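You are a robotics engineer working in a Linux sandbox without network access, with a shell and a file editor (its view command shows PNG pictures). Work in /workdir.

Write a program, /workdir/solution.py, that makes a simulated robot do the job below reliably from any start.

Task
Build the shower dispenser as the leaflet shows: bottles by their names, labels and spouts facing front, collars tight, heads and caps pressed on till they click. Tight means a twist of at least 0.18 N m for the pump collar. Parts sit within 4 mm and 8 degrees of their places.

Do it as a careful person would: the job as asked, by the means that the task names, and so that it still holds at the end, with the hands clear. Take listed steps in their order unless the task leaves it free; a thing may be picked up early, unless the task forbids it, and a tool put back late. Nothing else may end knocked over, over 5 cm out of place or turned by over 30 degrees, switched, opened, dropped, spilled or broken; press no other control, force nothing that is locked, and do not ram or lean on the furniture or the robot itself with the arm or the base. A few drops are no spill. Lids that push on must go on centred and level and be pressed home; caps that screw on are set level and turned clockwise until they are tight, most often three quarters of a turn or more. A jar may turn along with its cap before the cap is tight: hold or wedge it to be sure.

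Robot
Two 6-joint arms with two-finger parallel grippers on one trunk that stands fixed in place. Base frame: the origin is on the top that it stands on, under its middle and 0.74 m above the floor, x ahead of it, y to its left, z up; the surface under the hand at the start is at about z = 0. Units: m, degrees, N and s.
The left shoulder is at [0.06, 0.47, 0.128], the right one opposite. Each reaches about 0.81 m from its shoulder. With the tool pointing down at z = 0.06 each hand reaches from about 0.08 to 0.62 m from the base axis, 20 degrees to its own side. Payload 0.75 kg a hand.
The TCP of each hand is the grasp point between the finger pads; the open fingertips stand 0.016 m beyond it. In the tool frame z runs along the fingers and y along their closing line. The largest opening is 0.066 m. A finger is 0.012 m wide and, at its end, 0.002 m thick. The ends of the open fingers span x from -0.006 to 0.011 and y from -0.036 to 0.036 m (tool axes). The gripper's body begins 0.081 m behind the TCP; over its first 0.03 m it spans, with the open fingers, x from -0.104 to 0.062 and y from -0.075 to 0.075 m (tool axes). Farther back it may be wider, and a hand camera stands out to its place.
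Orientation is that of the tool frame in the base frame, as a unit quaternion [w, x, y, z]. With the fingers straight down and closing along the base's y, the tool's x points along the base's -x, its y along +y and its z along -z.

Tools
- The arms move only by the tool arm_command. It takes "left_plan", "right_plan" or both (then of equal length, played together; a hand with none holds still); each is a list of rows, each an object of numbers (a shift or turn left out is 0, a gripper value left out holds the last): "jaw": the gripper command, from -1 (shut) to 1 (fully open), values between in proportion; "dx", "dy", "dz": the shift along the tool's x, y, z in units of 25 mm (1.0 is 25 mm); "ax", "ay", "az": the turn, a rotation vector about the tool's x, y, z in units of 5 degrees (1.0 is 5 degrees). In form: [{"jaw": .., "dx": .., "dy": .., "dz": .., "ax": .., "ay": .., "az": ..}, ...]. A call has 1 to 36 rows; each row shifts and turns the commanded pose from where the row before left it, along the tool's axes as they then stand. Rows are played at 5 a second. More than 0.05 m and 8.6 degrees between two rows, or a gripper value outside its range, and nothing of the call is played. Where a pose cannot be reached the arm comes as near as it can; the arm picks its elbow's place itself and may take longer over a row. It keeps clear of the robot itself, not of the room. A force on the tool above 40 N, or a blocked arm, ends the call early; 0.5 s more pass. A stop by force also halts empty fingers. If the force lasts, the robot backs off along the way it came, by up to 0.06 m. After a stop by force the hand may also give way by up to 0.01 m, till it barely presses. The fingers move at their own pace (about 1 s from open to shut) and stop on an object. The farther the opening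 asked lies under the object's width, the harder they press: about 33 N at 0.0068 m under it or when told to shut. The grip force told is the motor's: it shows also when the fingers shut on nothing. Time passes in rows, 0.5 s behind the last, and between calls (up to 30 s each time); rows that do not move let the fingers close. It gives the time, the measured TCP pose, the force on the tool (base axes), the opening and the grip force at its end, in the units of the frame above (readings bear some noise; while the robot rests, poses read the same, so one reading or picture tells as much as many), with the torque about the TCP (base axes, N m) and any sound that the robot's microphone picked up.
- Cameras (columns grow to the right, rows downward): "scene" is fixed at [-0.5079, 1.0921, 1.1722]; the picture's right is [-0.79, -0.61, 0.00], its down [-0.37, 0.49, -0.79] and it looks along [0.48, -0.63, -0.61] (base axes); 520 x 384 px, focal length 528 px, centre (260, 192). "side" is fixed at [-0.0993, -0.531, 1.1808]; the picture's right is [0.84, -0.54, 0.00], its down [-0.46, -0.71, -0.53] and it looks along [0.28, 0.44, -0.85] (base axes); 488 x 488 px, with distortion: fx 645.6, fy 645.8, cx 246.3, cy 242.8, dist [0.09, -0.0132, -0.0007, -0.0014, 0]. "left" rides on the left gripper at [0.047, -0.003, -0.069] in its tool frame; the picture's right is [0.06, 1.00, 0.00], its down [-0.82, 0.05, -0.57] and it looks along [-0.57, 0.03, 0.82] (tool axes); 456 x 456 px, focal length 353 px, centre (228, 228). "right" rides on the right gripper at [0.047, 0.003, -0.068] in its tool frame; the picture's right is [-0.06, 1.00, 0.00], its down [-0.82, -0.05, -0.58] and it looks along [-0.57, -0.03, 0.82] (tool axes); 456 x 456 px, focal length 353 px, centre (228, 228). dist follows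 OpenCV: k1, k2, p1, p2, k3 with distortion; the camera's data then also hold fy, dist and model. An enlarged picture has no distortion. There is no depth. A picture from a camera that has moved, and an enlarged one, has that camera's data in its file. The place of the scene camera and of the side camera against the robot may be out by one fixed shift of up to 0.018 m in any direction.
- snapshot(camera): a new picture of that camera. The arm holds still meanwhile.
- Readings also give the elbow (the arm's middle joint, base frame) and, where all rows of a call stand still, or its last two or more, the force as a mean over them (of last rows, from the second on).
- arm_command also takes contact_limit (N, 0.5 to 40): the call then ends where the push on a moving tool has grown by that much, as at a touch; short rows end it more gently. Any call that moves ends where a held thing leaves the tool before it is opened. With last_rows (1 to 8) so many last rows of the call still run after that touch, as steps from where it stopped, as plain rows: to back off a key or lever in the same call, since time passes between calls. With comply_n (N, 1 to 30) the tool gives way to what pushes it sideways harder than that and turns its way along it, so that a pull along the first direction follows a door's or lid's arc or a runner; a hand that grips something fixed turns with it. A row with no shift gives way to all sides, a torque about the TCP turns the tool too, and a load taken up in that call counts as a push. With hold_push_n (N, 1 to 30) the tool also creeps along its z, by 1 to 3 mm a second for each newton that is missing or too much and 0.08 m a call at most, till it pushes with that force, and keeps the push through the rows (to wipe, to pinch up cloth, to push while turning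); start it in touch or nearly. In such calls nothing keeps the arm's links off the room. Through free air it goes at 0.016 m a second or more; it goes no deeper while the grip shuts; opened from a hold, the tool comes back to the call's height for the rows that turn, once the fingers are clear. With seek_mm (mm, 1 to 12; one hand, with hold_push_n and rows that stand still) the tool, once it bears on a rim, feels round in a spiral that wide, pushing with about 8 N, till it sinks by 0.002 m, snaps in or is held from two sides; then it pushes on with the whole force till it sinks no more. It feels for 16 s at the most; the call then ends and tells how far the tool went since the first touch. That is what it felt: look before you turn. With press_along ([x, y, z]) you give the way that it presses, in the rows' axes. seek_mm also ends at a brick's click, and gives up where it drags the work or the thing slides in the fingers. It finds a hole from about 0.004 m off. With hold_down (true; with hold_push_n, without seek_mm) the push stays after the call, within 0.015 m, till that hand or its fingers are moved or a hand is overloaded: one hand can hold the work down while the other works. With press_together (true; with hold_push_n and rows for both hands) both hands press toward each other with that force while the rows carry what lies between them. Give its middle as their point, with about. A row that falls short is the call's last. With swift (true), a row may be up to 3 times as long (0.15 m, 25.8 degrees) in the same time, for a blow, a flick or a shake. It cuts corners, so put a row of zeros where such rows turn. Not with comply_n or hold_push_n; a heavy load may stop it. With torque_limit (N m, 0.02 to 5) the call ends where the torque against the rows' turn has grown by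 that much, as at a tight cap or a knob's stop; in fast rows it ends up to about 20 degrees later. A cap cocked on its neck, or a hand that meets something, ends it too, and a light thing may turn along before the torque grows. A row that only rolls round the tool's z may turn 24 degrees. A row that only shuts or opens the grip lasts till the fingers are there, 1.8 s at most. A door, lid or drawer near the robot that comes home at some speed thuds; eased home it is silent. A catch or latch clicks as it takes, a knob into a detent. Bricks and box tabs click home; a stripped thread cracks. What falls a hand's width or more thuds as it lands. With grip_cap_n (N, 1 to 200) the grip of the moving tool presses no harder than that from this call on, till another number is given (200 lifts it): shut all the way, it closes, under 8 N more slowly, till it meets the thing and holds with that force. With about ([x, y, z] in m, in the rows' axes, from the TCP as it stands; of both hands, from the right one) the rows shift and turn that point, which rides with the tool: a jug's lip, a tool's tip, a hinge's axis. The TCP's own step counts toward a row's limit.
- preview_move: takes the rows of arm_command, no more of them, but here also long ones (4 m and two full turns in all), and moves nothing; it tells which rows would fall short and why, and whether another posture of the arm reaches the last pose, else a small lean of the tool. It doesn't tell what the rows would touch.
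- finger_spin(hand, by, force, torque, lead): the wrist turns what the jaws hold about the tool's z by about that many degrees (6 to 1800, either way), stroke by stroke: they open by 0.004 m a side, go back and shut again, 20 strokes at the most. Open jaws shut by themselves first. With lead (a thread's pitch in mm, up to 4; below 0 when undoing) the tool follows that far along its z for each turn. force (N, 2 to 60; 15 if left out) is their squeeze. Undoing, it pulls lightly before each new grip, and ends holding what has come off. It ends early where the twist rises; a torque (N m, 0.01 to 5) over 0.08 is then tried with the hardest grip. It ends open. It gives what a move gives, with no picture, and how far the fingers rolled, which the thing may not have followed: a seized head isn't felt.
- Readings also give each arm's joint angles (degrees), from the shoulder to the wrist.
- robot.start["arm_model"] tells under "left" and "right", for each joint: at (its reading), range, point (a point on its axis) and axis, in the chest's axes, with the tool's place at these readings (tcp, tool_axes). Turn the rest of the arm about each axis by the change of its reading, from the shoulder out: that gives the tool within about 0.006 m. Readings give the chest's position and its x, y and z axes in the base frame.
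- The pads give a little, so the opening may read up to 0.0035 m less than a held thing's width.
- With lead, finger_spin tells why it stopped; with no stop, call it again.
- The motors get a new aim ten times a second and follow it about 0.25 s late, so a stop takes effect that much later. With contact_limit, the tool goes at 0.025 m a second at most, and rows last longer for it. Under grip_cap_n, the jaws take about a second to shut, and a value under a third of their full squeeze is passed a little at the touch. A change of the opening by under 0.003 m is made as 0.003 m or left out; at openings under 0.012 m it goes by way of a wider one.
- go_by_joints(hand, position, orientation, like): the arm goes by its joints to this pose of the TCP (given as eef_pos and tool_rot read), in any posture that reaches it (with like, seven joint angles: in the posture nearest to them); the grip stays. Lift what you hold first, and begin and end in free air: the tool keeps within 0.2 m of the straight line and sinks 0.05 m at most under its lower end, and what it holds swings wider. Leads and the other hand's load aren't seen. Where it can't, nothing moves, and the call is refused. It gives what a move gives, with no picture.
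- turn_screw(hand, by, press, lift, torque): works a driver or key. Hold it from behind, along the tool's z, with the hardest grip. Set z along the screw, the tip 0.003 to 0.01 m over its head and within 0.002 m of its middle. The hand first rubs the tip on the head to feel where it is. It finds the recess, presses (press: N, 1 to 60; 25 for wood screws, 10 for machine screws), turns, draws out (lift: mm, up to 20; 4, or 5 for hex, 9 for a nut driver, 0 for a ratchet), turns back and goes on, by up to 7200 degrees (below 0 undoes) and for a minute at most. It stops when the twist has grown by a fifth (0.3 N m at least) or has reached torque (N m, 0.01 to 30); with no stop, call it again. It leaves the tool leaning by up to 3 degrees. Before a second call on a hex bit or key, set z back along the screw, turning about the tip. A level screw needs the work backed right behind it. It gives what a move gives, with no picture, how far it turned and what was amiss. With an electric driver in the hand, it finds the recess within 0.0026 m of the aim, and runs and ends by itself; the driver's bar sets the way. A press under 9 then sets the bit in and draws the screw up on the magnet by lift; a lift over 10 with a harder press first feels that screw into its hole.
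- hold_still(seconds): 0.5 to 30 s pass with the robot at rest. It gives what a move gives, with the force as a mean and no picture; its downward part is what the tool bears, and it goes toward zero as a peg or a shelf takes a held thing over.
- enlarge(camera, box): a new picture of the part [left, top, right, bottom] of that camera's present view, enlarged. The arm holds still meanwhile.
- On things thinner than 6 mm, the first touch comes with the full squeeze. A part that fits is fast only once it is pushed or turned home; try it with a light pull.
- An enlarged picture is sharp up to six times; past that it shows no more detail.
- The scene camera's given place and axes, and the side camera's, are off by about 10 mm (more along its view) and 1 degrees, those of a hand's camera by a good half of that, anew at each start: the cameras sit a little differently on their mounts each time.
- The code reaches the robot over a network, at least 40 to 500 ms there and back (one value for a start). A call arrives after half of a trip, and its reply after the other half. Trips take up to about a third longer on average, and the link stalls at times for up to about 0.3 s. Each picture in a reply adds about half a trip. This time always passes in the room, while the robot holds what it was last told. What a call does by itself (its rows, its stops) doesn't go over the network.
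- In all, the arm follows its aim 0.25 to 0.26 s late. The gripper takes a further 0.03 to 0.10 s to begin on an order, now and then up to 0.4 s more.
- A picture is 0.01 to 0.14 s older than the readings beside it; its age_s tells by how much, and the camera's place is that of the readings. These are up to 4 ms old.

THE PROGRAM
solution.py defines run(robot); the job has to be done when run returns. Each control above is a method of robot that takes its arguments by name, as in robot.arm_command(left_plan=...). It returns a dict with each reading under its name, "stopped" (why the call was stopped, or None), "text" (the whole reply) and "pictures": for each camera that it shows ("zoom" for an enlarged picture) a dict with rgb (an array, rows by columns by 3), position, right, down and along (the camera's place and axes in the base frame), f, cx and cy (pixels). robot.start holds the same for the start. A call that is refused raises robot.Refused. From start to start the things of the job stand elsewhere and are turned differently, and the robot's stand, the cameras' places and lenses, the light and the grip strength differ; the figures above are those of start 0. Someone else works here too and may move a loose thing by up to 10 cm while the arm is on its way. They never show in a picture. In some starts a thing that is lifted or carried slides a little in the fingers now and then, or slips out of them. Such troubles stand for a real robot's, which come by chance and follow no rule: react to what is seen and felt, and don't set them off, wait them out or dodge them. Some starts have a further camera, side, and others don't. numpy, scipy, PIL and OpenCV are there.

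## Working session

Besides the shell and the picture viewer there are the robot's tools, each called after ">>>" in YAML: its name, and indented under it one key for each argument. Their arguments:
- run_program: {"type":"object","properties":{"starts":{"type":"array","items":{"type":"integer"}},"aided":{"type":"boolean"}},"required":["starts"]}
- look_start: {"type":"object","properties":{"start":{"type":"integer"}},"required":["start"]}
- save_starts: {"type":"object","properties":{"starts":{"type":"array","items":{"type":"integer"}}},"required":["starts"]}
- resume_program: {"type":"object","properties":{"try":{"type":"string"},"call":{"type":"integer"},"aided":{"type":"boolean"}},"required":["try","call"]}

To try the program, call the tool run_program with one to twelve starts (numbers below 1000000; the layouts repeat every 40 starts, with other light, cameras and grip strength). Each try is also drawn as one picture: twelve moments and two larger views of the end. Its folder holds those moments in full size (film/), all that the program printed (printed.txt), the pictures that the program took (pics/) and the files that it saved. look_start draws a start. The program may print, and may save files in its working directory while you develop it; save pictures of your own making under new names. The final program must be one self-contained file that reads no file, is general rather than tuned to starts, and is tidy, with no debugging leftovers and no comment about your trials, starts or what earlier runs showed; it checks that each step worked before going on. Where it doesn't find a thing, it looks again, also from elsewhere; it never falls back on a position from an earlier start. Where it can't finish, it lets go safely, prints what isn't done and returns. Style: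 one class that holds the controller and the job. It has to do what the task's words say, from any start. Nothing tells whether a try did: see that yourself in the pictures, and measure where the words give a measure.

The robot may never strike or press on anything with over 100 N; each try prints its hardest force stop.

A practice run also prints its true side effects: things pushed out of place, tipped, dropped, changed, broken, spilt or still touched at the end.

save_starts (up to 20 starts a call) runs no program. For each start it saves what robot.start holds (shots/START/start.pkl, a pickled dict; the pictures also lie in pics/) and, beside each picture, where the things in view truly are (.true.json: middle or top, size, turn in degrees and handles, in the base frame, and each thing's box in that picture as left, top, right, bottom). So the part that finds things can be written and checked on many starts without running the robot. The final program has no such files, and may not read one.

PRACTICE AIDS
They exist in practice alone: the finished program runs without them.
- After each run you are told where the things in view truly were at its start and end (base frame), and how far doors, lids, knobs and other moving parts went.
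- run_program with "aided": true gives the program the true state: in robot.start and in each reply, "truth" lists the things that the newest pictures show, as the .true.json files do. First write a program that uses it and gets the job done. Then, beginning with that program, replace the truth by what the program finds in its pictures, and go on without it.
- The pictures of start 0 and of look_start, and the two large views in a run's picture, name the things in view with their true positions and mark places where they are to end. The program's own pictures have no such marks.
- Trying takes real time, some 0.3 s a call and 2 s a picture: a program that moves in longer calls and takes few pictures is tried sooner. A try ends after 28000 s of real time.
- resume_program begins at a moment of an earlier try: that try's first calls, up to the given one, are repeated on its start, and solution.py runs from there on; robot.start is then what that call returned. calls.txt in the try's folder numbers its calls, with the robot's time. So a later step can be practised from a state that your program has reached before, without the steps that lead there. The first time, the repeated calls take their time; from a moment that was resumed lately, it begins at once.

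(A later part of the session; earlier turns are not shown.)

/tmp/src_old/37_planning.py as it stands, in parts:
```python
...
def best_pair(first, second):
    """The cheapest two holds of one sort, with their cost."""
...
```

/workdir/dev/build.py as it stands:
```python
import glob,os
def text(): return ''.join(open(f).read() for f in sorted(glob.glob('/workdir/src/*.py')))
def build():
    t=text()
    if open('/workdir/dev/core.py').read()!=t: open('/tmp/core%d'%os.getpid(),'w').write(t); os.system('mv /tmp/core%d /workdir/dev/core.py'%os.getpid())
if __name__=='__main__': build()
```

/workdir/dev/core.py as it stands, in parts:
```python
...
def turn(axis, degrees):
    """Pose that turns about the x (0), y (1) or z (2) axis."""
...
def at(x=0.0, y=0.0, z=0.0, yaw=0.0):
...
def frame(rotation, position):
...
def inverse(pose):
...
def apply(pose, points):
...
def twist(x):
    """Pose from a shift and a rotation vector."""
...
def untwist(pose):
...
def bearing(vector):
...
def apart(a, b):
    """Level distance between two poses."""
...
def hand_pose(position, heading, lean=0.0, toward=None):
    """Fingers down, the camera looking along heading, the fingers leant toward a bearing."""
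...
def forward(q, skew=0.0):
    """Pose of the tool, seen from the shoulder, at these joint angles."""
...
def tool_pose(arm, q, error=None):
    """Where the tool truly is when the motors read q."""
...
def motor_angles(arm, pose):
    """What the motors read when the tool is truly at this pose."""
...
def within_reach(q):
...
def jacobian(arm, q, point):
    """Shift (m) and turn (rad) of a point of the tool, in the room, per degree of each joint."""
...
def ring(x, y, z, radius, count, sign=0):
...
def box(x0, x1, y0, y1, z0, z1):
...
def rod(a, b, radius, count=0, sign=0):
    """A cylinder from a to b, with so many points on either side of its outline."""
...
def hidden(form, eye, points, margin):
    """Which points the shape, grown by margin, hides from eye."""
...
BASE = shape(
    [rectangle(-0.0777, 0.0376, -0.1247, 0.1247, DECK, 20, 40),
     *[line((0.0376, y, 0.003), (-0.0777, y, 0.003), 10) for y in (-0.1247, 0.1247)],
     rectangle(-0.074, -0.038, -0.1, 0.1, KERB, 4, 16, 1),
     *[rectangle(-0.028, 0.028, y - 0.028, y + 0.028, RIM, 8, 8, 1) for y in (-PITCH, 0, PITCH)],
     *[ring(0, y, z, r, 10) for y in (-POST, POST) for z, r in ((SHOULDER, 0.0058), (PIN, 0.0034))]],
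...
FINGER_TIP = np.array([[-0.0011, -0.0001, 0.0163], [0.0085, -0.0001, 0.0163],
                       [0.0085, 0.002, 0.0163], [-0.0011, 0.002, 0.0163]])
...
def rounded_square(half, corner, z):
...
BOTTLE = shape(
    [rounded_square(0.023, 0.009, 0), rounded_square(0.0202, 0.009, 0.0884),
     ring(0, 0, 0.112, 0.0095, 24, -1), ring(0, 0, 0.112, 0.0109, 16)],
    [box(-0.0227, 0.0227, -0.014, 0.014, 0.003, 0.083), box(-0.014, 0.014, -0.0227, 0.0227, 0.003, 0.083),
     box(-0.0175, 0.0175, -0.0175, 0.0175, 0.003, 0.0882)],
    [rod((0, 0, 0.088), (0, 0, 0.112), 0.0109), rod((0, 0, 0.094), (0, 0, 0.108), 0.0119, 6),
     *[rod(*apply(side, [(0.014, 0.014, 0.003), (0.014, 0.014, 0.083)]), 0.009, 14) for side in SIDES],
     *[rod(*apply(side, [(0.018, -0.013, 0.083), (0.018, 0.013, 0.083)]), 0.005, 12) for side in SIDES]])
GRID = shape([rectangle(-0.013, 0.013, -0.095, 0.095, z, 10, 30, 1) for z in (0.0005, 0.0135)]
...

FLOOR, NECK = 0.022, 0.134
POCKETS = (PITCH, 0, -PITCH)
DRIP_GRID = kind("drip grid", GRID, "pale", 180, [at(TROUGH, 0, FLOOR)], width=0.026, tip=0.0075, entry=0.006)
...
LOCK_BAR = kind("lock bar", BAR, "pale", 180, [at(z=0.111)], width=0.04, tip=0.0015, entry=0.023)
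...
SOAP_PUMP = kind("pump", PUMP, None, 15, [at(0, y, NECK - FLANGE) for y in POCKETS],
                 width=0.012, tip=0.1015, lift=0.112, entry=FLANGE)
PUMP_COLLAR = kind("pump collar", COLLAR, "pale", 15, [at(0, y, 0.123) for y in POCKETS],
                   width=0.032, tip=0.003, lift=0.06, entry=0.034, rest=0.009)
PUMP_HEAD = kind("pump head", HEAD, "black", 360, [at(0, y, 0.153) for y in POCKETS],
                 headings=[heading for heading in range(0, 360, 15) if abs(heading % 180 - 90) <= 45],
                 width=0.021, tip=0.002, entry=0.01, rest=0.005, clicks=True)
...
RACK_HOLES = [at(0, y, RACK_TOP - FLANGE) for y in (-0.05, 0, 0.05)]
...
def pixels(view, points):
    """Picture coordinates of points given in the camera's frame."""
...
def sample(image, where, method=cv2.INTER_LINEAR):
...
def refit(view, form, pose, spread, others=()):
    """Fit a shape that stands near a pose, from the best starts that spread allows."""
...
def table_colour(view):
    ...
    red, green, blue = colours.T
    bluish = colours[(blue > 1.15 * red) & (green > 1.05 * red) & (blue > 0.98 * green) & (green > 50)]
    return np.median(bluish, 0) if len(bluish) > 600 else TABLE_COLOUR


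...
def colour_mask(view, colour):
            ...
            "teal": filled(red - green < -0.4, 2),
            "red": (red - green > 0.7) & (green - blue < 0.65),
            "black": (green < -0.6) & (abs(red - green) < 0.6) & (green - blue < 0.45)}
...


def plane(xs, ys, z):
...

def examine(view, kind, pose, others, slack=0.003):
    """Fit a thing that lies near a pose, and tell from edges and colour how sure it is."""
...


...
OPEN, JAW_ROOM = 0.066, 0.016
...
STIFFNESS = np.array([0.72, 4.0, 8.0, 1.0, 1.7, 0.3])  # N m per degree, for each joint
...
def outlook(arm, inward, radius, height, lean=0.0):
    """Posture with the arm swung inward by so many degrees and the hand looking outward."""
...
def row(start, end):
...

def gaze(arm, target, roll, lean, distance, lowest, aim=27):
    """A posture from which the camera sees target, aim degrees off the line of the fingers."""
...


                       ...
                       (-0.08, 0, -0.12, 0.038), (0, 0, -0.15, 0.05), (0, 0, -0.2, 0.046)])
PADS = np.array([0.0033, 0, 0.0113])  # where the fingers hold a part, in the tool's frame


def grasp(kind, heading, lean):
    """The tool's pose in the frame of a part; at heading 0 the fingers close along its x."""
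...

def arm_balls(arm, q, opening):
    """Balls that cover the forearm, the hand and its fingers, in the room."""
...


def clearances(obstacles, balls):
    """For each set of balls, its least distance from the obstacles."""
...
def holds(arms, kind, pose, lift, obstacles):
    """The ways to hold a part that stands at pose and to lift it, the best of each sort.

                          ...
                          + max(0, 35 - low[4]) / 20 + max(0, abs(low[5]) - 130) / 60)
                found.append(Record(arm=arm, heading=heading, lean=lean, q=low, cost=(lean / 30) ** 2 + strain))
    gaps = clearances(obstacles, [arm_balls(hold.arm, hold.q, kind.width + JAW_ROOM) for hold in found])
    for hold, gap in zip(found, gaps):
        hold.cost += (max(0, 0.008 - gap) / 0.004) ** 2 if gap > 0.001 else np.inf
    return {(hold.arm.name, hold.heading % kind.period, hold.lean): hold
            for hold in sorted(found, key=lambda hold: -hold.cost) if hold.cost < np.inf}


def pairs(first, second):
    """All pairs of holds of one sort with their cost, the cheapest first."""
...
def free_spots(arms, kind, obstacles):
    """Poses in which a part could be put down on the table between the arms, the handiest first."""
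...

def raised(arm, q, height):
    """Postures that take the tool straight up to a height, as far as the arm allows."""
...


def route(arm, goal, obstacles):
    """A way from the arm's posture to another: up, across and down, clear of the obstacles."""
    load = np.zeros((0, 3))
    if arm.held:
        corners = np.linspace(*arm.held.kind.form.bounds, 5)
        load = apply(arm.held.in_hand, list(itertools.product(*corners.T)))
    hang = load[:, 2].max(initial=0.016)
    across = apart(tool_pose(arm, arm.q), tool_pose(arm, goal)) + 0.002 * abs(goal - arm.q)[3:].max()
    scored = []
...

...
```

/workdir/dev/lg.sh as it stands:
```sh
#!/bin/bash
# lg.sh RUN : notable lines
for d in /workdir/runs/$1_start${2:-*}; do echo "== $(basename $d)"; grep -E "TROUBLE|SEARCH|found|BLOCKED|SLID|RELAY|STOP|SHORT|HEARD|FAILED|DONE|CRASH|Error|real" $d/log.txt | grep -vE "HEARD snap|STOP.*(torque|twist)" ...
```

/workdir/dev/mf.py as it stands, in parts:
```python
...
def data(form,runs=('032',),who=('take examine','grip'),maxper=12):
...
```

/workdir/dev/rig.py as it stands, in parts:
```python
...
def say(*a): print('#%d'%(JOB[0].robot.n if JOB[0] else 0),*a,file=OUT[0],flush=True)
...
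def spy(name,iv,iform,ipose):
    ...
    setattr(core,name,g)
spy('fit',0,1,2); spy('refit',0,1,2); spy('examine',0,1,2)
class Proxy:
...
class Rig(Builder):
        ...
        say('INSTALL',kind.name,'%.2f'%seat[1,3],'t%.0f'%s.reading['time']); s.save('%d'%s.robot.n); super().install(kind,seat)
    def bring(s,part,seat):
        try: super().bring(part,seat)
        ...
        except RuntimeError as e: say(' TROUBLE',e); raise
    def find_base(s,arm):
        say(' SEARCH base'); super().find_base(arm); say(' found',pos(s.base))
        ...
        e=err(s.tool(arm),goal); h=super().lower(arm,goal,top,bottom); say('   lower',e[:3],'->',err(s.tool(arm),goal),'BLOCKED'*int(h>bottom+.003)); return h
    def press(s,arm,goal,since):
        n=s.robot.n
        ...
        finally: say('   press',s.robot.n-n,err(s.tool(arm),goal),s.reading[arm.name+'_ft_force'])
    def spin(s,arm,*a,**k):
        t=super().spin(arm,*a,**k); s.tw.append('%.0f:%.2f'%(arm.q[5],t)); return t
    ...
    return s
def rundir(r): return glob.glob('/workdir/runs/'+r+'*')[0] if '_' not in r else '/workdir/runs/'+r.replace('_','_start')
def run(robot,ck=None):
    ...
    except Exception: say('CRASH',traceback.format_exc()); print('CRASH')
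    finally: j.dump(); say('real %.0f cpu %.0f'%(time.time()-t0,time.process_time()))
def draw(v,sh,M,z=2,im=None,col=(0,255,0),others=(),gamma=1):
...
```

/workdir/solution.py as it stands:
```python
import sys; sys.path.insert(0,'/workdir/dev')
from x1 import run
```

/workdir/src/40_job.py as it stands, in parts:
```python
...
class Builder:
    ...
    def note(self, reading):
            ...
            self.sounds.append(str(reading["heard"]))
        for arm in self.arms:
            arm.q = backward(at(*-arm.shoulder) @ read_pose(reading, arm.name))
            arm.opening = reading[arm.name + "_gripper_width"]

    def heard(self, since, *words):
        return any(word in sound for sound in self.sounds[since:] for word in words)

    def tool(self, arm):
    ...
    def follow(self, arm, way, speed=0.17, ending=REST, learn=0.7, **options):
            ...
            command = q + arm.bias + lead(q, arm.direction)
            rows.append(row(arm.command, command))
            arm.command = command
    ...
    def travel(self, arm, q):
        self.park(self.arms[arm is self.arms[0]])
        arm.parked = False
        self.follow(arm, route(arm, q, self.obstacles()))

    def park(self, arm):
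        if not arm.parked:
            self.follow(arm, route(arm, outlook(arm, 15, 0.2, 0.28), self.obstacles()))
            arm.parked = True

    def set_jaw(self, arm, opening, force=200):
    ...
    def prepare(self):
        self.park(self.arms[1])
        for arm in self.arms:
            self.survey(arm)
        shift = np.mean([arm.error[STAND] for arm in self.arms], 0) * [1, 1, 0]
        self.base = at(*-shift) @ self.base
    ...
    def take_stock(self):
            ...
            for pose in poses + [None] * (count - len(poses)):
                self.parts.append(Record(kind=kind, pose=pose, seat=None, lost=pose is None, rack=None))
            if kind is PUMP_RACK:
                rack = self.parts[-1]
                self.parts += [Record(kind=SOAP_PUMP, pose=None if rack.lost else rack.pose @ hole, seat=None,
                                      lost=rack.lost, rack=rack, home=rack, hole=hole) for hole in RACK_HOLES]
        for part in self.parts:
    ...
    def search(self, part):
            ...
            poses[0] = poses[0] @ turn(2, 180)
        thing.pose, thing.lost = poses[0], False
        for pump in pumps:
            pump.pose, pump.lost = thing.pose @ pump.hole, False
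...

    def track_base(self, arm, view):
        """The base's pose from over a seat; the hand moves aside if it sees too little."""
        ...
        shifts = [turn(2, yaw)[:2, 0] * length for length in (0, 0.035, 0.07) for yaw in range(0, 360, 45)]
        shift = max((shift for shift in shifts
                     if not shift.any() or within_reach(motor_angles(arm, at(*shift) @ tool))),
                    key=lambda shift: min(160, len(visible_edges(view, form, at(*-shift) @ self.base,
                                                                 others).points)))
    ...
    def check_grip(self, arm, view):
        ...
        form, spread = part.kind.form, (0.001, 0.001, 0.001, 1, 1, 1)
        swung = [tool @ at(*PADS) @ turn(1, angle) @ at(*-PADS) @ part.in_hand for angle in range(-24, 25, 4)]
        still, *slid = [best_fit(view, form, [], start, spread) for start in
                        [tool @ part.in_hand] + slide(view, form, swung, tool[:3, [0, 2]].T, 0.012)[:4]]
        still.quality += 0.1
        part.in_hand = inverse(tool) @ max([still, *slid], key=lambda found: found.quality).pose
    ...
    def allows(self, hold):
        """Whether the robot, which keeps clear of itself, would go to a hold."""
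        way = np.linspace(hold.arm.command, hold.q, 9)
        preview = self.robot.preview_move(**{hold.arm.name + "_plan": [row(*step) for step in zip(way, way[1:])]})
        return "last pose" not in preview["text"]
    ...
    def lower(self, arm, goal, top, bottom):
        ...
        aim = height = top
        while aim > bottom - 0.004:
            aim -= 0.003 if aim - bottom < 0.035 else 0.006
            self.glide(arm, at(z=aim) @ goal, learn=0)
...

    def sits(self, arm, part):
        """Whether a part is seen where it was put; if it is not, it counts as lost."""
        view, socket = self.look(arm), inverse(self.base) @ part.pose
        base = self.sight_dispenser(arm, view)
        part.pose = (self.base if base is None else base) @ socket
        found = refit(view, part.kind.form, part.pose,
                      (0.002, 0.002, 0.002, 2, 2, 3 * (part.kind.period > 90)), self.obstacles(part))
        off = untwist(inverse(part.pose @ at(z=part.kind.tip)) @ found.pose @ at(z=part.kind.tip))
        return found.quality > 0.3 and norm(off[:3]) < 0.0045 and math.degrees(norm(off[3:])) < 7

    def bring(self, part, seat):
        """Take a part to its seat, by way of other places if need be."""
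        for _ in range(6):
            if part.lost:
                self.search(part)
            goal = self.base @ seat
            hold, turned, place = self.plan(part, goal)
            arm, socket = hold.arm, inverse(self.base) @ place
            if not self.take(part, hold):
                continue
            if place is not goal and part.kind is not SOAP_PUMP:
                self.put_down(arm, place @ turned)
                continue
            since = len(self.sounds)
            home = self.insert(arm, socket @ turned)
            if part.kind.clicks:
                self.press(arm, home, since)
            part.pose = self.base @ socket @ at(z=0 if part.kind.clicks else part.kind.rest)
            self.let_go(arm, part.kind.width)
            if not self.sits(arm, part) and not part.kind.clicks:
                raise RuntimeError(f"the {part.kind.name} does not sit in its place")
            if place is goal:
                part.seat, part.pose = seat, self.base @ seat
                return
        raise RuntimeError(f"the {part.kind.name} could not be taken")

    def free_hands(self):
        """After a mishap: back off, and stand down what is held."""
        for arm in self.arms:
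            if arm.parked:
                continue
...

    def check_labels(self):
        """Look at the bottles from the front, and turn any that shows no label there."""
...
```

>>> run_program:
  starts: [8]
  aided: true

```text
start 8: the program ran to its end; ended at 27 s after 10 calls; force stops 0; side effects: none; picture: runs/033_start8/film.png
truly, at the start (base frame, m): lock bar middle [0.27, 0.337, 0.004], turned 98.0 degrees; drip grid middle [0.089, 0.202, 0.007], turned -104.0 degrees; shampoo dispenser bottle middle [0.44, 0.315, 0.056], turned -54.0 degrees; soap pump middle [0.467, -0.193, 0.074], turned -87.0 degrees; conditioner dispenser bottle middle [0.454, 0.449, 0.056], turned -144.0 degrees; soap pump middle [0.469, -0.243, 0.074], turned -87.0 degrees; shower gel dispenser bottle middle [0.431, 0.211, 0.056], turned -100.0 degrees; soap pump middle [0.472, -0.293, 0.074], turned -87.0 degrees; pump collar middle [0.345, -0.114, 0.008], turned -97.0 degrees; pump head middle [0.144, -0.117, 0.009], turned 41.0 degrees; pump collar middle [0.37, -0.219, 0.008], turned -78.0 degrees; pump head middle [0.309, -0.233, 0.009], turned -92.0 degrees; pump collar middle [0.35, -0.317, 0.008], turned -89.0 degrees; pump head middle [0.194, -0.345, 0.009], turned -142.0 degrees; lock cap middle [0.175, -0.029, 0.008], turned -76.0 degrees; lock cap middle [0.139, 0.04, 0.008], turned -85.0 degrees
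truly, at the end (base frame, m): lock bar middle [0.27, 0.337, 0.004], turned 98.0 degrees; drip grid middle [0.089, 0.202, 0.007], turned -104.0 degrees; shampoo dispenser bottle middle [0.44, 0.315, 0.056], turned -54.0 degrees; soap pump middle [0.467, -0.193, 0.074], turned -87.0 degrees; conditioner dispenser bottle middle [0.454, 0.449, 0.056], turned -144.0 degrees; soap pump middle [0.469, -0.243, 0.074], turned -87.0 degrees; shower gel dispenser bottle middle [0.431, 0.211, 0.056], turned -100.0 degrees; soap pump middle [0.472, -0.293, 0.074], turned -87.0 degrees; pump collar middle [0.345, -0.114, 0.008], turned -97.0 degrees; pump head middle [0.144, -0.117, 0.009], turned 41.0 degrees; pump collar middle [0.37, -0.219, 0.008], turned -78.0 degrees; pump head middle [0.309, -0.233, 0.009], turned -92.0 degrees; pump collar middle [0.35, -0.317, 0.008], turned -89.0 degrees; pump head middle [0.194, -0.345, 0.009], turned -142.0 degrees; lock cap middle [0.175, -0.029, 0.008], turned -76.0 degrees; lock cap middle [0.139, 0.04, 0.008], turned -85.0 degrees
time: 1.8 1.8 [ 0.2  -0.98  0.07 -0.05  0.44  0.13] [-4.   1.6  3.1 -0.2 -0.4  0.1]
[ 0.09  0.01 -0.05  0.02 -0.08  0.27] [ 0.5  0.2  0.2 -0.  -0.1 -0.2]
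[-0.15  0.02 -0.41  0.1   0.18  0.18] [-0.1 -0.7  2.  -0.1 -0.2 -0.3]
[ 0.3  -0.11 -0.18 -0.14 -0.04  0.49] [ 0.1  1.1  1.5 -0.1 -0.4 -0.2]
[-0.03 -0.18  0.14  0.12  0.05  0.06] [-0.9  0.5 -0.1  0.1 -0.  -0.1]
time: 15.5 15.5 [-0.16 -1.22  0.31  0.01  0.09 -0.22] [-4.  -1.6  2.7  0.2 -0.8  0.1]
[-0.04 -0.13  0.07  0.12  0.05  0.04] [-0.7  0.1  0.1  0.1  0.  -0.1]
[-0.05 -0.16 -0.2   0.11  0.05  0.13] [-0.1  0.   2.   0.3 -0.1 -0.2]
[ 0.16 -0.28  0.26 -0.09 -0.22  0.27] [-0.6  0.6  0.1 -0.1 -0.2 -0.1]
[ 0.08 -0.37  0.45 -0.01 -0.19  0.25] [-1.4 -0.1 -1.   0.  -0.1 -0.2]
```

```bash
cd /workdir && grep -E "base|sight_dispenser fit|INSTALL" runs/032_start0/log.txt | cut -c1-90 | awk '/INSTALL/{printf "\n%s %s %s:",$3,$4,$5; next} {sub(/sight_dispenser fit/,""); gsub(/ +/," "); printf "%s", $0}'; echo; cat dev/truth.py; grep stroke runs/032_start0/log.txt | cut -c1-200 | tail -6
```

```text
#63 base (0.303 0.049 0.000 y0 t0) [1. 1. 0.6 0.7 0.8 0.6 0.8 1.3 1.3] [0.7 1. 0.9 0.9 
drip grid 0.00:#83 [ 0. -0.3 -0.5 0. -0. 0.1] q0.41 n77 #117 [ 2.7 0.1 0. 0. 0. -1.2] q0.85 n150 
shower gel bottle:#135 [ 1.9 0.9 -0.5 0. -0. -0.6] q0.85 n118 #156 [ 2.2 0.3 -0.2 0. -0.1 -1.1] q0.78 n111 
conditioner bottle 0.00:#174 [ 2.4 0.6 -0.1 -0. 0. -0.8] q0.77 n169 #195 [ 0.2 -0.5 -0.2 -0. -0. -0.3] q0.82 n329 
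shampoo bottle 0.07:#216 [-0.2 0.3 -0.2 -0. -0.2 0. ] q0.79 n235 #236 [ 0.1 -0.2 0.3 0.1 0. -0. ] q0.73 n515 
lock bar 0.00:#256 [-0.1 0.1 -0.3 -0.1 -0.1 0.1] q0.64 n213 #278 [-0.2 0.1 -0.2 0. -0.1 -0.1] q0.75 n326 
lock cap 0.11:#296 [ 0.3 -0.2 0.4 -0.1 -0.2 0.1] q0.74 n317 #319 [-0.1 -0. 0.3 -0.1 -0.1 0.1] q0.70 n360 
lock cap -0.11:#336 [ 0.1 0.4 -0.1 -0. -0.1 -0.3] q0.82 n301 #355 [-0.3 0.3 0.1 0.1 -0. 0.2] q0.77 n597 
pump 0.07 t636:#373 [ 0.5 0.2 -0.2 -0. 0. -0.2] q0.65 n85 #410 [ 0.2 -0.6 0. 0. 0. -0.2] q0.79 n111 
pump 0.00 t727:#426 [ 0.4 -0.2 0. 0. 0.2 0. ] q0.73 n191 #462 [-0.2 -0.4 0.1 0. 0. -0.3] q0.71 n317 
pump -0.07 t814:#481 [ 0.1 0.2 0.2 -0.1 0. 0.1] q0.76 n484 #515 [-0.4 0.2 -0.2 -0. 0.1 -0.1] q0.71 n608 
pump collar 0.07:#533 [ 1.6 0.3 -0.3 -0. 0.3 0.9] q0.59 n182 #558 [-1.4 -0.3 -0.3 0.1 -0.1 -0.9] q0.85 n133 
pump collar 0.00:#645 [-1.1 -0. 0.1 0. -0.2 -0.4] q0.70 n240 #667 [-1. -0.5 0.3 -0.1 0.1 -0.4] q0.71 n371 
pump collar -0.07:#753 [ 0.3 0.1 0.2 -0.1 0.1 0.3] q0.70 n453 #776 [-0. 0.2 0.2 -0. -0.1 -0.1] q0.72 n683 
pump head 0.07:#1464 [-1.5 -2. 0.1 0.1 -0. -1.3] q0.58 n177 #1488 [-0.7 0.2 -0.4 -0. 0. -0.8] q0.57 n215 
pump head 0.00:#1506 [-0.9 -0.4 0.4 -0. 0. -0. ] q0.53 n221 #1532 [-0.5 0.2 0. -0.2 -0. 0.1] q0.74 n239 
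pump head -0.07:#1548 [ 0.7 -0.2 0.6 0. -0.2 0.3] q0.59 n333 #1569 [-0.3 0. -0.2 -0.1 -0.2 -0.1] q0.65 n263 
import json,glob,numpy as np
def things(s):
    out={}
    for f in glob.glob(f'/workdir/shots/{s}/pics/*.true.json'):
        for t in json.load(open(f))['things']:
            if 'size' in t: out[(t['name'],tuple(t['centre']))]=t
    return list(out.values())
if __name__=='__main__':
    import collections
    D=collections.defaultdict(list)
    for s in range(40):
        T=things(s)
        if len(T)!=16: print(s,len(T))
        for t in T: D[t['name']].append(t['centre']+t['size']+[t['yaw'],t['tilt']])
    np.set_printoptions(precision=3,suppress=True,linewidth=200)
    for k,v in D.items():
        v=np.array(v); print(k,len(v),'\n  ',v.min(0),'\n  ',v.max(0))
        if 'bottle' in k or 'bar' in k or 'grid' in k or 'head' in k or k=='soap pump': print('   yaw',np.sort(v[:,6]).astype(int))
    import cv2
    im=np.full((1400,1900,3),255,np.uint8)
    def P(x,y): return (int(1150-y*1700),int(1250-x*1700))
    for g in np.arange(-0.6,0.71,0.1):
        cv2.line(im,P(g,-.6),P(g,.7),(220,220,220)); cv2.line(im,P(-.1,g),P(.7,g),(220,220,220))
        cv2.putText(im,'%.1f'%g,P(-0.05,g),0,.5,(0,0,0)); cv2.putText(im,'%.1f'%g,P(g,.66),0,.5,(0,0,0))
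    col={'lock bar':(128,128,128),'drip grid':(255,0,255),'shampoo dispenser bottle':(0,140,255),'conditioner dispenser bottle':(180,180,0),'shower gel dispenser bottle':(0,160,0),'soap pump':(0,80,120),'pump collar':(255,0,0),'pump head':(0,0,0),'lock cap':(0,0,255)}
    for k,v in D.items():
        for r in v:
            if k in('lock bar','drip grid'):
                a=np.radians(r[6]);d=np.array([np.cos(a),np.sin(a)])*r[3]/2
                cv2.line(im,P(r[0]-d[0],r[1]-d[1]),P(r[0]+d[0],r[1]+d[1]),col[k],1)
            cv2.circle(im,P(r[0],r[1]),6,col.get(k,(0,255,255)),-1)
    cv2.imwrite('view/lay.png',cv2.resize(im,None,fx=.7,fy=.7,interpolation=cv2.INTER_AREA))
#729    stroke -153:0.05 -81:0.03 -9:0.05 62:0.05 78:-0.03 79:0.01 81:0.13 82:0.29 84:0.41 w0.0304 True
#797    stroke -154:0.01 -81:0.12 -79:0.08 -77:0.07 -75:0.06 -73:0.07 -71:0.05 -69:0.02 -67:0.07 -65:0.04 -63:0.06 -61:0.08 -59:0.04 -57:0.08 w0.0304 False
#813    stroke -153:0.04 -81:0.08 -9:0.05 63:0.06 135:0.04 w0.0314 False
#827    stroke -153:0.05 -81:0.05 -9:0.04 63:0.07 135:0.06 w0.0310 False
#842    stroke -153:0.09 -81:0.03 -9:0.05 63:0.06 135:0.07 w0.0320 False
#858    stroke -153:0.09 -81:0.02 -23:-0.02 -21:0.04 -20:0.12 -18:0.40 w0.0304 True
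```

```bash
cd /workdir/dev && cp -r ../src ../src_032 && cat > p1.py <<'E'
from rig import sub
sub('22','''    [rounded_square(0.023, 0.009, 0), rounded_square(0.0202, 0.009, 0.0884),
     ring(0, 0, 0.112, 0.0095, 24, -1), ring(0, 0, 0.112, 0.0109, 16)],
    [box(-0.0227, 0.0227, -0.014, 0.014, 0.003, 0.083), box(-0.014, 0.014, -0.0227, 0.0227, 0.003, 0.083),
     box(-0.0175, 0.0175, -0.0175, 0.0175, 0.003, 0.0882)],
    [rod((0, 0, 0.088), (0, 0, 0.112), 0.0109), rod((0, 0, 0.094), (0, 0, 0.108), 0.0119, 6),''',
'''    [rounded_square(0.0227, 0.009, 0), rounded_square(0.02, 0.008, 0.088),
     ring(0, 0, 0.112, 0.0102, 24, -1), ring(0, 0, 0.112, 0.0114, 16)],
    [box(-0.023, 0.023, -0.014, 0.014, 0.003, 0.083), box(-0.014, 0.014, -0.023, 0.023, 0.003, 0.083),
     box(-0.0175, 0.0175, -0.0175, 0.0175, 0.003, 0.0878)],
    [rod((0, 0, 0.088), (0, 0, 0.112), 0.0114), rod((0, 0, 0.094), (0, 0, 0.108), 0.012, 6),''',
'''[(0.018, -0.013, 0.083), (0.018, 0.013, 0.083)]), 0.005, 12)''','''[(0.0186, -0.013, 0.083), (0.0186, 0.013, 0.083)]), 0.0044, 12)''')
sub('24','abs(heading % 180 - 90) <= 45','abs(heading % 180 - 90) <= 30')
sub('30','(blue > 1.15 * red) & (green > 1.05 * red)','(blue > 1.1 * red) & (green > 1.04 * red)')
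sub('32','''(red - green > 0.7) & (green - blue < 0.65)''','''(red - green > 0.55) & (green - blue < 0.8 * (red - green))''',
'''def examine(''','''def overhang(view, kind, pose, others):
    """How far the colour of a long part lies along its length from where a pose has it."""
    (_, low, _), (_, high, top) = kind.form.bounds
    if high - low < 0.1:
        return 0.0
    shifts, ys = np.arange(-0.11, 0.11, 0.002), np.arange(low - 0.11, high + 0.11, 0.002)
    eye, points = view.pose[:3, 3], apply(pose, plane([0], ys, top)[0])
    where = pixels(view, apply(inverse(view.pose), points))[None]
    votes = ((2 * sample(colour_mask(view, kind.colour), where) - 1) * sample(view.free, where))[0]
    for form, place in others:
        votes *= ~hidden(form, apply(inverse(place), eye), apply(inverse(place), 2 * points - eye), 0.003)
    return max(shifts, key=lambda shift: votes[(ys > low + shift) & (ys < high + shift)].sum() - 50 * abs(shift))


def examine(''')
sub('35','''def gaze(''','''def short_rows(start, end):
    """Rows from one posture to another, none of them longer than a row may be."""
    step = untwist(inverse(forward(start)) @ forward(end))
    if norm(step[:3]) < 0.048 and math.degrees(norm(step[3:])) < 8.3:
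        return [row(start, end)]
    return short_rows(start, (start + end) / 2) + short_rows((start + end) / 2, end)


def gaze(''')
sub('37','''def arm_balls(''','''def poke(arm, point):
    """The most upright pose of the tool that has the tips of the shut fingers on a point."""
    toward = bearing(point - arm.shoulder)
    for lean in range(0, 45, 3):
        pose = hand_pose(point, toward + 90 * arm.side, lean, toward) @ at(*-TIPS)
        if motor_angles(arm, at(z=0.03) @ pose)[2] > 42:
            break
    return pose


def arm_balls(''',
'''part, in the tool's frame
''','''part, in the tool's frame
TIPS = FINGER_TIP.mean(0) * [1, 0, 1]
''',
'''def raised(''','''def gaps_along(arm, postures, obstacles):
    """For each posture, the least distance of the arm and its load from the obstacles."""
    return clearances(obstacles, [
        np.vstack([arm_balls(arm, q, arm.opening), np.pad(apply(tool_pose(arm, q), load(arm)), [(0, 0), (0, 1)])])
        for q in postures])


def load(arm):
    """Points that cover what an arm holds, in the tool's frame."""
    if not arm.held:
        return np.zeros((0, 3))
    spans = [np.linspace(low, high, 2 + int((high - low) / 0.012)) for low, high in arm.held.kind.form.bounds.T]
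    return apply(arm.held.in_hand, np.reshape(np.meshgrid(*spans), (3, -1)).T)


def raised(''',
'''    load = np.zeros((0, 3))
    if arm.held:
        corners = np.linspace(*arm.held.kind.form.bounds, 5)
        load = apply(arm.held.in_hand, list(itertools.product(*corners.T)))
    hang = load[:, 2].max(initial=0.016)
''','''    hang = load(arm)[:, 2].max(initial=TIPS[2])
''',
'''            gaps = clearances(obstacles, [
                np.vstack([arm_balls(arm, q, arm.opening),
                           np.c_[apply(tool_pose(arm, q), load), np.zeros(len(load))]]) for q in steps])
''','''            gaps = gaps_along(arm, steps, obstacles)
''')
sub('40','rows.append(row(arm.command, command))','rows += short_rows(arm.command, command)',
'''    def heard(self, since, *words):
        return any(word in sound for sound in self.sounds[since:] for word in words)
''','''    def clicked(self, since):
        """Whether something has snapped home, and not come off again, after so many sounds."""
        sounds = " ".join(self.sounds[since:])
        return max(sounds.rfind("snap"), sounds.rfind("click")) > sounds.rfind("pop")
''',
'''        self.park(self.arms[arm is self.arms[0]])
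        arm.parked = False
''','''        self.make_room(arm)
        arm.parked = False
''',
'''    def park(self, arm):
        if not arm.parked:
            self.follow(arm, route(arm, outlook(arm, 15, 0.2, 0.28), self.obstacles()))
            arm.parked = True
''','''    def make_room(self, arm):
        self.park(self.arms[arm is self.arms[0]])

    def park(self, arm):
        """Take an arm out of the way; it ends on a pose given outright, from which later rows count."""
        if not arm.parked:
            q = outlook(arm, 15, 0.2, 0.28)
            self.follow(arm, route(arm, q, self.obstacles()))
            pose = at(*arm.shoulder) @ forward(q)
            quaternion = np.roll(Rotation.from_matrix(pose[:3, :3]).as_quat(), 1)
            self.note(self.robot.go_by_joints(hand=arm.name, position=pose[:3, 3].tolist(),
                                              orientation=quaternion.tolist()))
            arm.command, arm.bias, arm.parked = q, np.zeros(6), True
''',
'''        self.park(self.arms[1])
        for arm in self.arms:
            self.survey(arm)
''','''        for arm in self.arms:
            self.park(arm)
        for arm in self.arms:
            self.survey(arm)
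''',
'''self.parts.append(Record(kind=kind, pose=pose, seat=None, lost=pose is None, rack=None))''','''self.parts.append(make_part(kind, pose))''',
'''[Record(kind=SOAP_PUMP, pose=None if rack.lost else rack.pose @ hole, seat=None,
                                      lost=rack.lost, rack=rack, home=rack, hole=hole) for hole in RACK_HOLES]''',
'''[make_part(SOAP_PUMP, None if rack.lost else rack.pose @ hole, rack, hole)
                               for hole in RACK_HOLES]''',
'''        thing.pose, thing.lost = poses[0], False
''','''        part.vouched = thing.pose is not None and apart(poses[0], thing.pose) < 0.004
        thing.pose, thing.lost = poses[0], False
''',
'''        shift = max((shift for shift in shifts
                     if not shift.any() or within_reach(motor_angles(arm, at(*shift) @ tool))),
''','''        shift = max((shift for shift in shifts if not shift.any() or self.way_is_free(arm, shift)),
''',
'''    def track_base(''','''    def way_is_free(self, arm, shift):
        way = [motor_angles(arm, at(*shift * t) @ self.tool(arm)) for t in np.linspace(0.2, 1, 5)]
        return within_reach(way[-1]) and gaps_along(arm, way, self.obstacles()).min() > 0.008

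    def track_base(''',
'''        swung = [tool @ at(*PADS) @ turn(1, angle) @ at(*-PADS) @ part.in_hand for angle in range(-24, 25, 4)]
''','''        swung = [tool @ at(*PADS) @ turn(1, angle) @ at(*-PADS) @ part.in_hand for angle in range(-24, 25, 4)]
        if part.kind is PUMP_HEAD:
            swung += [tool @ part.in_hand @ turn(2, yaw) for yaw in range(-30, 31, 3)]
''',
'''        way = np.linspace(hold.arm.command, hold.q, 9)
''','''        self.make_room(hold.arm)
        way = np.linspace(hold.arm.command, hold.q, 9)
''')
s=open('/workdir/src/40_job.py').read()
def swap(name,nxt,new):
    global s
    a=s.index('    def %s('%name); b=s.index('    def %s('%nxt); s=s[:a]+new+'\n'+s[b:]
swap('plan','lower','''    def best_pair(self, starts, ends, limit):
        """The cheapest pair of holds that the robot allows, if it costs less than limit."""
        for cost, *pair in pairs(starts, ends):
            if cost >= limit:
                break
            for hold in pair:
                if hold.allowed is None:
                    hold.allowed = self.allows(hold)
            if all(hold.allowed for hold in pair):
                return cost, pair
        return np.inf, None

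    def plan(self, part, goal):
        """A hold to take a part by, how it is turned when set down, and where: at goal or on the way."""
        kind, others = part.kind, self.obstacles(part)
        here = holds(self.arms, kind, part.pose, kind.entry + 0.03, others)
        there = holds(self.arms, kind, goal, kind.lift, others)
        for sort, hold in here.items():
            hold.cost += 0.3 * part.tried.count(sort)
        (least, chosen), place, detour = self.best_pair(here, there, np.inf), goal, 2 if kind.clicks else 5
        if least > detour + 1:
            stations = free_spots(self.arms, kind, others)[:40]
            if kind is SOAP_PUMP:
                stations = [self.base @ seat for seat in kind.seats if self.in_seat(seat) is None]
            for station in stations:
                between = holds(self.arms, kind, station, kind.entry + 0.03, others)
                cost, pair = self.best_pair(here, between, least - detour)
                cost += detour + self.best_pair(between, there, least - detour - cost)[0] if pair else 0
                if cost < least:
                    least, chosen, place = cost, pair, station
                if least < detour + 1.5:
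                    break
        if chosen is None:
            raise RuntimeError(f"no arm can bring the {kind.name} to its place")
        part.tried.append(chosen[0].sort)
        return chosen[0], turn(2, chosen[1].heading - chosen[0].heading), place

    def still_there(self, view, part, slack):
        """Whether a view shows a part about where it is thought to be; its pose is brought up to date."""
        others, before = self.obstacles(part), part.pose
        found = examine(view, part.kind, before, others, slack)
        doubtful = found.sure < 0.45 or abs(overhang(view, part.kind, found.pose, others)) > 0.005
        part.lost = doubtful and not (part.vouched and found.quality > 0.5)
        if not part.lost:
            part.pose = found.pose
        return not part.lost and apart(part.pose, before) < 0.008

    def take(self, part, hold):
        """Grip a part and lift it. Tells whether it was still where the hold was planned for."""
        arm, kind = hold.arm, part.kind
        grip = grasp(kind, hold.heading, hold.lean)
        clear = kind.form.bounds[1, 2] - kind.tip
        self.set_jaw(arm, OPEN)
        self.travel(arm, motor_angles(arm, part.pose @ grip @ at(z=-max(0.05, clear + 0.015))))
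        for slack, back in ((0.004, min(clear, 0.03) + 0.006), (0.0015, 0.006)):
            if not self.still_there(self.look(arm), part, slack):
                return False
            if back < 0.01:
                self.set_jaw(arm, kind.width + JAW_ROOM)
            self.glide(arm, part.pose @ grip @ at(z=-back))
        if norm((self.tool(arm) - part.pose @ grip)[:3, 3]) > 0.012:
            raise RuntimeError(f"the fingers met something over the {kind.name}")
        self.settle(arm, part.pose @ grip, 0.0008)
        self.set_jaw(arm, kind.width - 0.01)
        view = self.look(arm)
        if not -0.004 < arm.opening - kind.width < 0.002 or (
                not part.vouched and abs(overhang(view, kind, part.pose, self.obstacles(part))) > 0.009):
            part.lost = True
            raise RuntimeError(f"the fingers did not close on the middle of the {kind.name}")
        missed = untwist(inverse(self.tool(arm)) @ part.pose @ grip) * [1, 0, 1, 0, 1, 0]
        part.in_hand, part.rack, part.vouched, arm.held = twist(missed) @ inverse(grip), None, False, part
        self.check_grip(arm, view)
        for height in (0.008, kind.entry + 0.018):
            self.glide(arm, at(z=height) @ part.pose @ grip)
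        return True
''')
s=s.replace('''        while aim > bottom - 0.004:
''','''        while aim > bottom - 0.004 and height > bottom + 0.0003:
''')
swap('press','spin','''    def push(self, arm, home, hardest):
        """Push straight down, harder and harder, toward a pose; tells whether something clicked."""
        since, drift = len(self.sounds), np.zeros(2)
        touch = at(z=self.tool(arm)[2, 3] - home[2, 3]) @ home
        for force in range(6, hardest + 1, 3):
            q = motor_angles(arm, at(*-drift) @ touch)
            q = q - np.degrees(jacobian(arm, q, PADS)[2]) * force / STIFFNESS
            went = self.follow(arm, [q], 0.03, learn=0, may_stop=True)
            if self.clicked(since) or not went or self.tool(arm)[2, 3] < home[2, 3] - 0.003:
                break
            drift = (drift + 0.7 * (self.tool(arm) - touch)[:2, 3]).clip(-0.006, 0.006)
        return self.clicked(since)

    def press(self, part):
        """Press a cap or a head home with the tips of the shut fingers."""
        arm, kind, since = self.nearer_arm(part.pose), part.kind, len(self.sounds)
        top = (0, 0, kind.form.bounds[1, 2])
        self.set_jaw(arm, OPEN)
        self.travel(arm, motor_angles(arm, at(z=0.03) @ poke(arm, apply(part.pose, top))))
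        found = refit(self.look(arm), kind.form, part.pose @ at(z=kind.rest),
                      (0.002, 0.002, 0.001, 2, 2, 3 * (kind.period > 90)), self.obstacles(part))
        if found.quality < 0.35:
            part.seat, part.lost = None, True
            raise RuntimeError(f"the {kind.name} is no longer on its seat")
        home = poke(arm, np.r_[apply(found.pose, top)[:2], apply(part.pose, top)[2]])
        self.set_jaw(arm, 0, 10)
        self.glide(arm, at(z=kind.rest + 0.011) @ home)
        self.settle(arm, at(z=kind.rest + 0.006) @ home)
        self.lower(arm, home, kind.rest + 0.006, 0)
        part.fast = self.clicked(since) or self.push(arm, home, 54)
        self.follow(arm, [arm.q], learn=0)
        self.glide(arm, at(z=0.035) @ home)
        self.set_jaw(arm, OPEN)
        if not part.fast:
            raise RuntimeError(f"the {kind.name} did not click")
''')
swap('sits','free_hands','''    def sits(self, arm, part):
        """Whether a part is seen where it was put; if it is not, its pose is corrected or it counts as lost."""
        view, kind, socket = self.look(arm), part.kind, inverse(self.base) @ part.pose
        base = self.sight_dispenser(arm, view)
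        part.pose = (self.base if base is None else base) @ socket
        others = self.obstacles(part)
        found = refit(view, kind.form, part.pose, (0.002, 0.002, 0.002, 2, 2, 5 * (kind.period > 90)), others)
        off = untwist(inverse(part.pose @ at(z=kind.tip)) @ found.pose @ at(z=kind.tip))
        beside = [item for item in others if item[0] is not BASE]
        part.lost = found.quality < 0.3 or abs(overhang(view, kind, found.pose, beside)) > 0.009
        if part.lost or norm(off[:3]) > 0.0045 or math.degrees(norm(off[3:])) > 7:
            part.pose = found.pose
            return False
        return True

    def bring(self, part, seat):
        """Take a part to its seat, by way of other places if need be."""
        kind = part.kind
        for _ in range(6):
            if part.lost:
                self.search(part)
            goal = self.base @ seat
            hold, turned, place = self.plan(part, goal)
            arm, socket = hold.arm, inverse(self.base) @ place
            if not self.take(part, hold):
                continue
            if place is not goal and kind is not SOAP_PUMP:
                self.put_down(arm, place @ turned)
                continue
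            since = len(self.sounds)
            home = self.insert(arm, socket @ turned)
            part.fast = kind.clicks and (self.clicked(since) or kind is PUMP_HEAD and self.push(arm, home, 30))
            part.pose = self.base @ socket @ at(z=0 if part.fast else kind.rest)
            self.let_go(arm, kind.width)
            if not self.sits(arm, part) and not part.fast:
                raise RuntimeError(f"the {kind.name} does not sit in its place")
            if place is goal:
                part.seat, part.pose, part.lost = seat, self.base @ seat, False
                return
        raise RuntimeError(f"the {kind.name} could not be taken")
''')
swap('install','check_labels','''    def fix(self, part, seat):
        if part.seat is None:
            self.bring(part, seat)
        if part.kind is PUMP_COLLAR:
            self.tighten(part)
        elif part.kind.clicks and not part.fast:
            self.press(part)
        part.fast = True

    def install(self, kind, seat):
        loose = [part for part in self.parts if part.kind is kind and part.seat is None]
        part = min(loose, key=lambda part: np.inf if part.lost else apart(part.pose, self.base @ seat))
        self.attempt(self.fix, part, seat)
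''')
open('/workdir/src/40_job.py','w').write(s)
sub('37','''                found.append(Record(arm=arm, heading=heading, lean=lean, q=low, cost=(lean / 30) ** 2 + strain))
''','''                found.append(Record(arm=arm, heading=heading, lean=lean, q=low, cost=(lean / 30) ** 2 + strain,
                                    sort=(arm.name, heading % kind.period, lean), allowed=None))
''','''    return {(hold.arm.name, hold.heading % kind.period, hold.lean): hold
            for hold in sorted''','''    return {hold.sort: hold for hold in sorted''')
sub('24','''FLOOR, NECK =''','''def make_part(kind, pose, rack=None, hole=None):
    """A thing on the table. It is lost while its place is unknown, vouched for once a search has
    found it where it was thought to be, and fast once it is fixed in its seat."""
    return Record(kind=kind, pose=pose, lost=pose is None, vouched=False, seat=None, fast=False,
                  rack=rack, home=rack, hole=hole, in_hand=None, tried=[])


FLOOR, NECK =''')
E
python p1.py && python - <<'E'
s=open('rig.py').read()
a=s.index("    def bring(s,part,seat):"); b=s.index("    def find_base(s,arm):")
s=s[:a]+'''    def fix(s,part,seat):
        try: super().fix(part,seat)
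        except RuntimeError as e: say(' TROUBLE',e); raise
'''+s[b:]
a=s.index("    def press(s,arm,goal,since):"); b=s.index("    def spin(s,arm")
s=s[:a]+'''    def push(s,arm,home,hardest):
        if arm.held and START%2==0 and TIPS_ONLY: return False
        n=s.robot.n; r=super().push(arm,home,hardest); say('   push','grip' if arm.held else 'tips',s.robot.n-n,err(s.tool(arm),home),s.reading[arm.name+'_ft_force'],r); return r
'''+s[b:]
s=s.replace("LOG=[];","TIPS_ONLY=True; START=int((os.getcwd().split('start')+['0'])[1].split('_')[0].split('/')[0] or 0)\nLOG=[];")
s=s.replace("spy('fit',0,1,2);","""_oh=core.overhang
def oh(*a):
    r=_oh(*a)
    if JOB[0] and abs(r)>.003: say('   OVERHANG %.3f'%r)
    return r
core.overhang=oh
spy('fit',0,1,2);""")
s=s.replace("    finally: j.dump();","    finally: j.robot.snapshot(camera='scene'); say('VERDICT',verdict(j.robot.truth)); print(verdict(j.robot.truth)); j.dump();")
s=s.replace("def rundir(r)",'''def verdict(T):
    """worst deviations from the finished dispenser (relative to the bar)"""
    if not T: return ''
    T=[t for t in T if t['name'] in TRUE]; bar=[t for t in T if t['name']=='lock bar']
    if not bar: return 'no bar'
    y0=(bar[0]['yaw']+180)%180-90; B=at(*bar[0]['centre'][:2],0,y0); bad=[]; worst=[0,0]
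    for t in T:
        k=TRUE[t['name']]; c=k.form.bounds.mean(0); d=min(norm(apply(B@x,c)-t['centre']) for x in k.seats)*1e3
        a=max(abs((t['yaw']+90-y0+k.period/2)%k.period-k.period/2)*(k.period>90),t['tilt']); worst=np.maximum(worst,[d,a])
        if d>3.5 or a>6: bad.append('%s %.0fmm %.0fdeg'%(k.name,d,a))
    return '%d seen, worst %.1f mm %.0f deg; '%(len(T),*worst)+('OK' if not bad else 'BAD(%d) '%len(bad)+', '.join(bad[:3]))
def rundir(r)''')
open('rig.py','w').write(s)
E
python -c "
from rig import *
D=pickle.load(open(rundir('032_0')+'/shots.pkl','rb')); print(verdict(D[-1]['truth']))
from mf import *
for k in (DRIP_GRID,LOCK_BAR):
    print([(s.v.tag,round(overhang(s.v,k,s.pose,[])*1e3)) for s in data(k.form,maxper=3)])
"; sed -i 's/from x1 import run/from rig import run/' ../solution.py; sed -i 's/TROUBLE|/TROUBLE|OVERHANG|VERDICT|/' lg.sh
```

```text
16 seen, worst 1.8 mm 10 deg; BAD(1) pump head 2mm 10deg
[('0#70', -2), ('0#72', -2), ('0#77', -2), ('1#69', 0), ('1#71', 0), ('1#76', 0), ('10#70', -2), ('10#72', -2), ('10#77', -2), ('11#70', -2), ('11#72', 0), ('11#77', 0), ('2#72', -2), ('2#74', 0), ('2#79', 0), ('4#68', 2), ('4#70', 0), ('4#75', 0), ('5#70', -2), ('5#72', -76), ('5#77', -76), ('6#68', -2), ('6#70', 0), ('6#77', 0), ('7#70', 0), ('7#72', 0), ('7#80', 0), ('8#68', 2), ('8#70', 0), ('8#75', 0), ('9#68', -2), ('9#70', -2), ('9#75', -2)]
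[('0#243', 2), ('0#245', 2), ('0#250', 2), ('11#239', 0), ('11#241', 66), ('11#246', 0), ('2#261', 2), ('2#263', 2), ('2#268', 2), ('4#217', 2), ('4#219', 2), ('4#224', 2), ('5#225', 0), ('5#227', 0), ('5#232', 66), ('8#242', 2), ('8#244', 2), ('8#249', 2), ('9#219', 0), ('9#221', 0), ('9#228', 0)]
```

```bash
cd /workdir/dev && python - <<'E'
from rig import sub
sub('32','(_, low, _), (_, high, top) = kind.form.bounds','(_, low, _), (half, high, top) = kind.form.bounds',
'apply(pose, plane([0], ys, top)[0])','apply(pose, plane([-0.8 * half, 0.8 * half], ys, top).reshape(-1, 3))',
'''    return max(shifts, key''','''    votes = votes.reshape(2, -1).mean(0)
    return max(shifts, key''')
E
python -c "
from mf import *
for k in (DRIP_GRID,LOCK_BAR):
    S=data(k.form,maxper=3); O=[round(overhang(s.v,k,s.pose,[])*1e3) for s in S]; print([(s.v.tag,o) for s,o in zip(S,O) if abs(o)>2])
    S=data(k.form,who=('sits',),maxper=3); print([(s.v.tag,round(overhang(s.v,k,s.pose,[])*1e3)) for s in S])
"
```

```text
[('5#72', -76), ('5#77', -76)]
[('0#117', -2), ('1#100', -2), ('11#98', -2), ('2#102', -2), ('4#98', -2), ('5#98', -72), ('6#101', -2), ('8#99', -2), ('9#99', -2)]
[]
[('0#278', 0), ('11#276', 2), ('2#295', 0), ('4#251', 0), ('5#260', 2), ('8#277', 0), ('9#255', 0)]
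```

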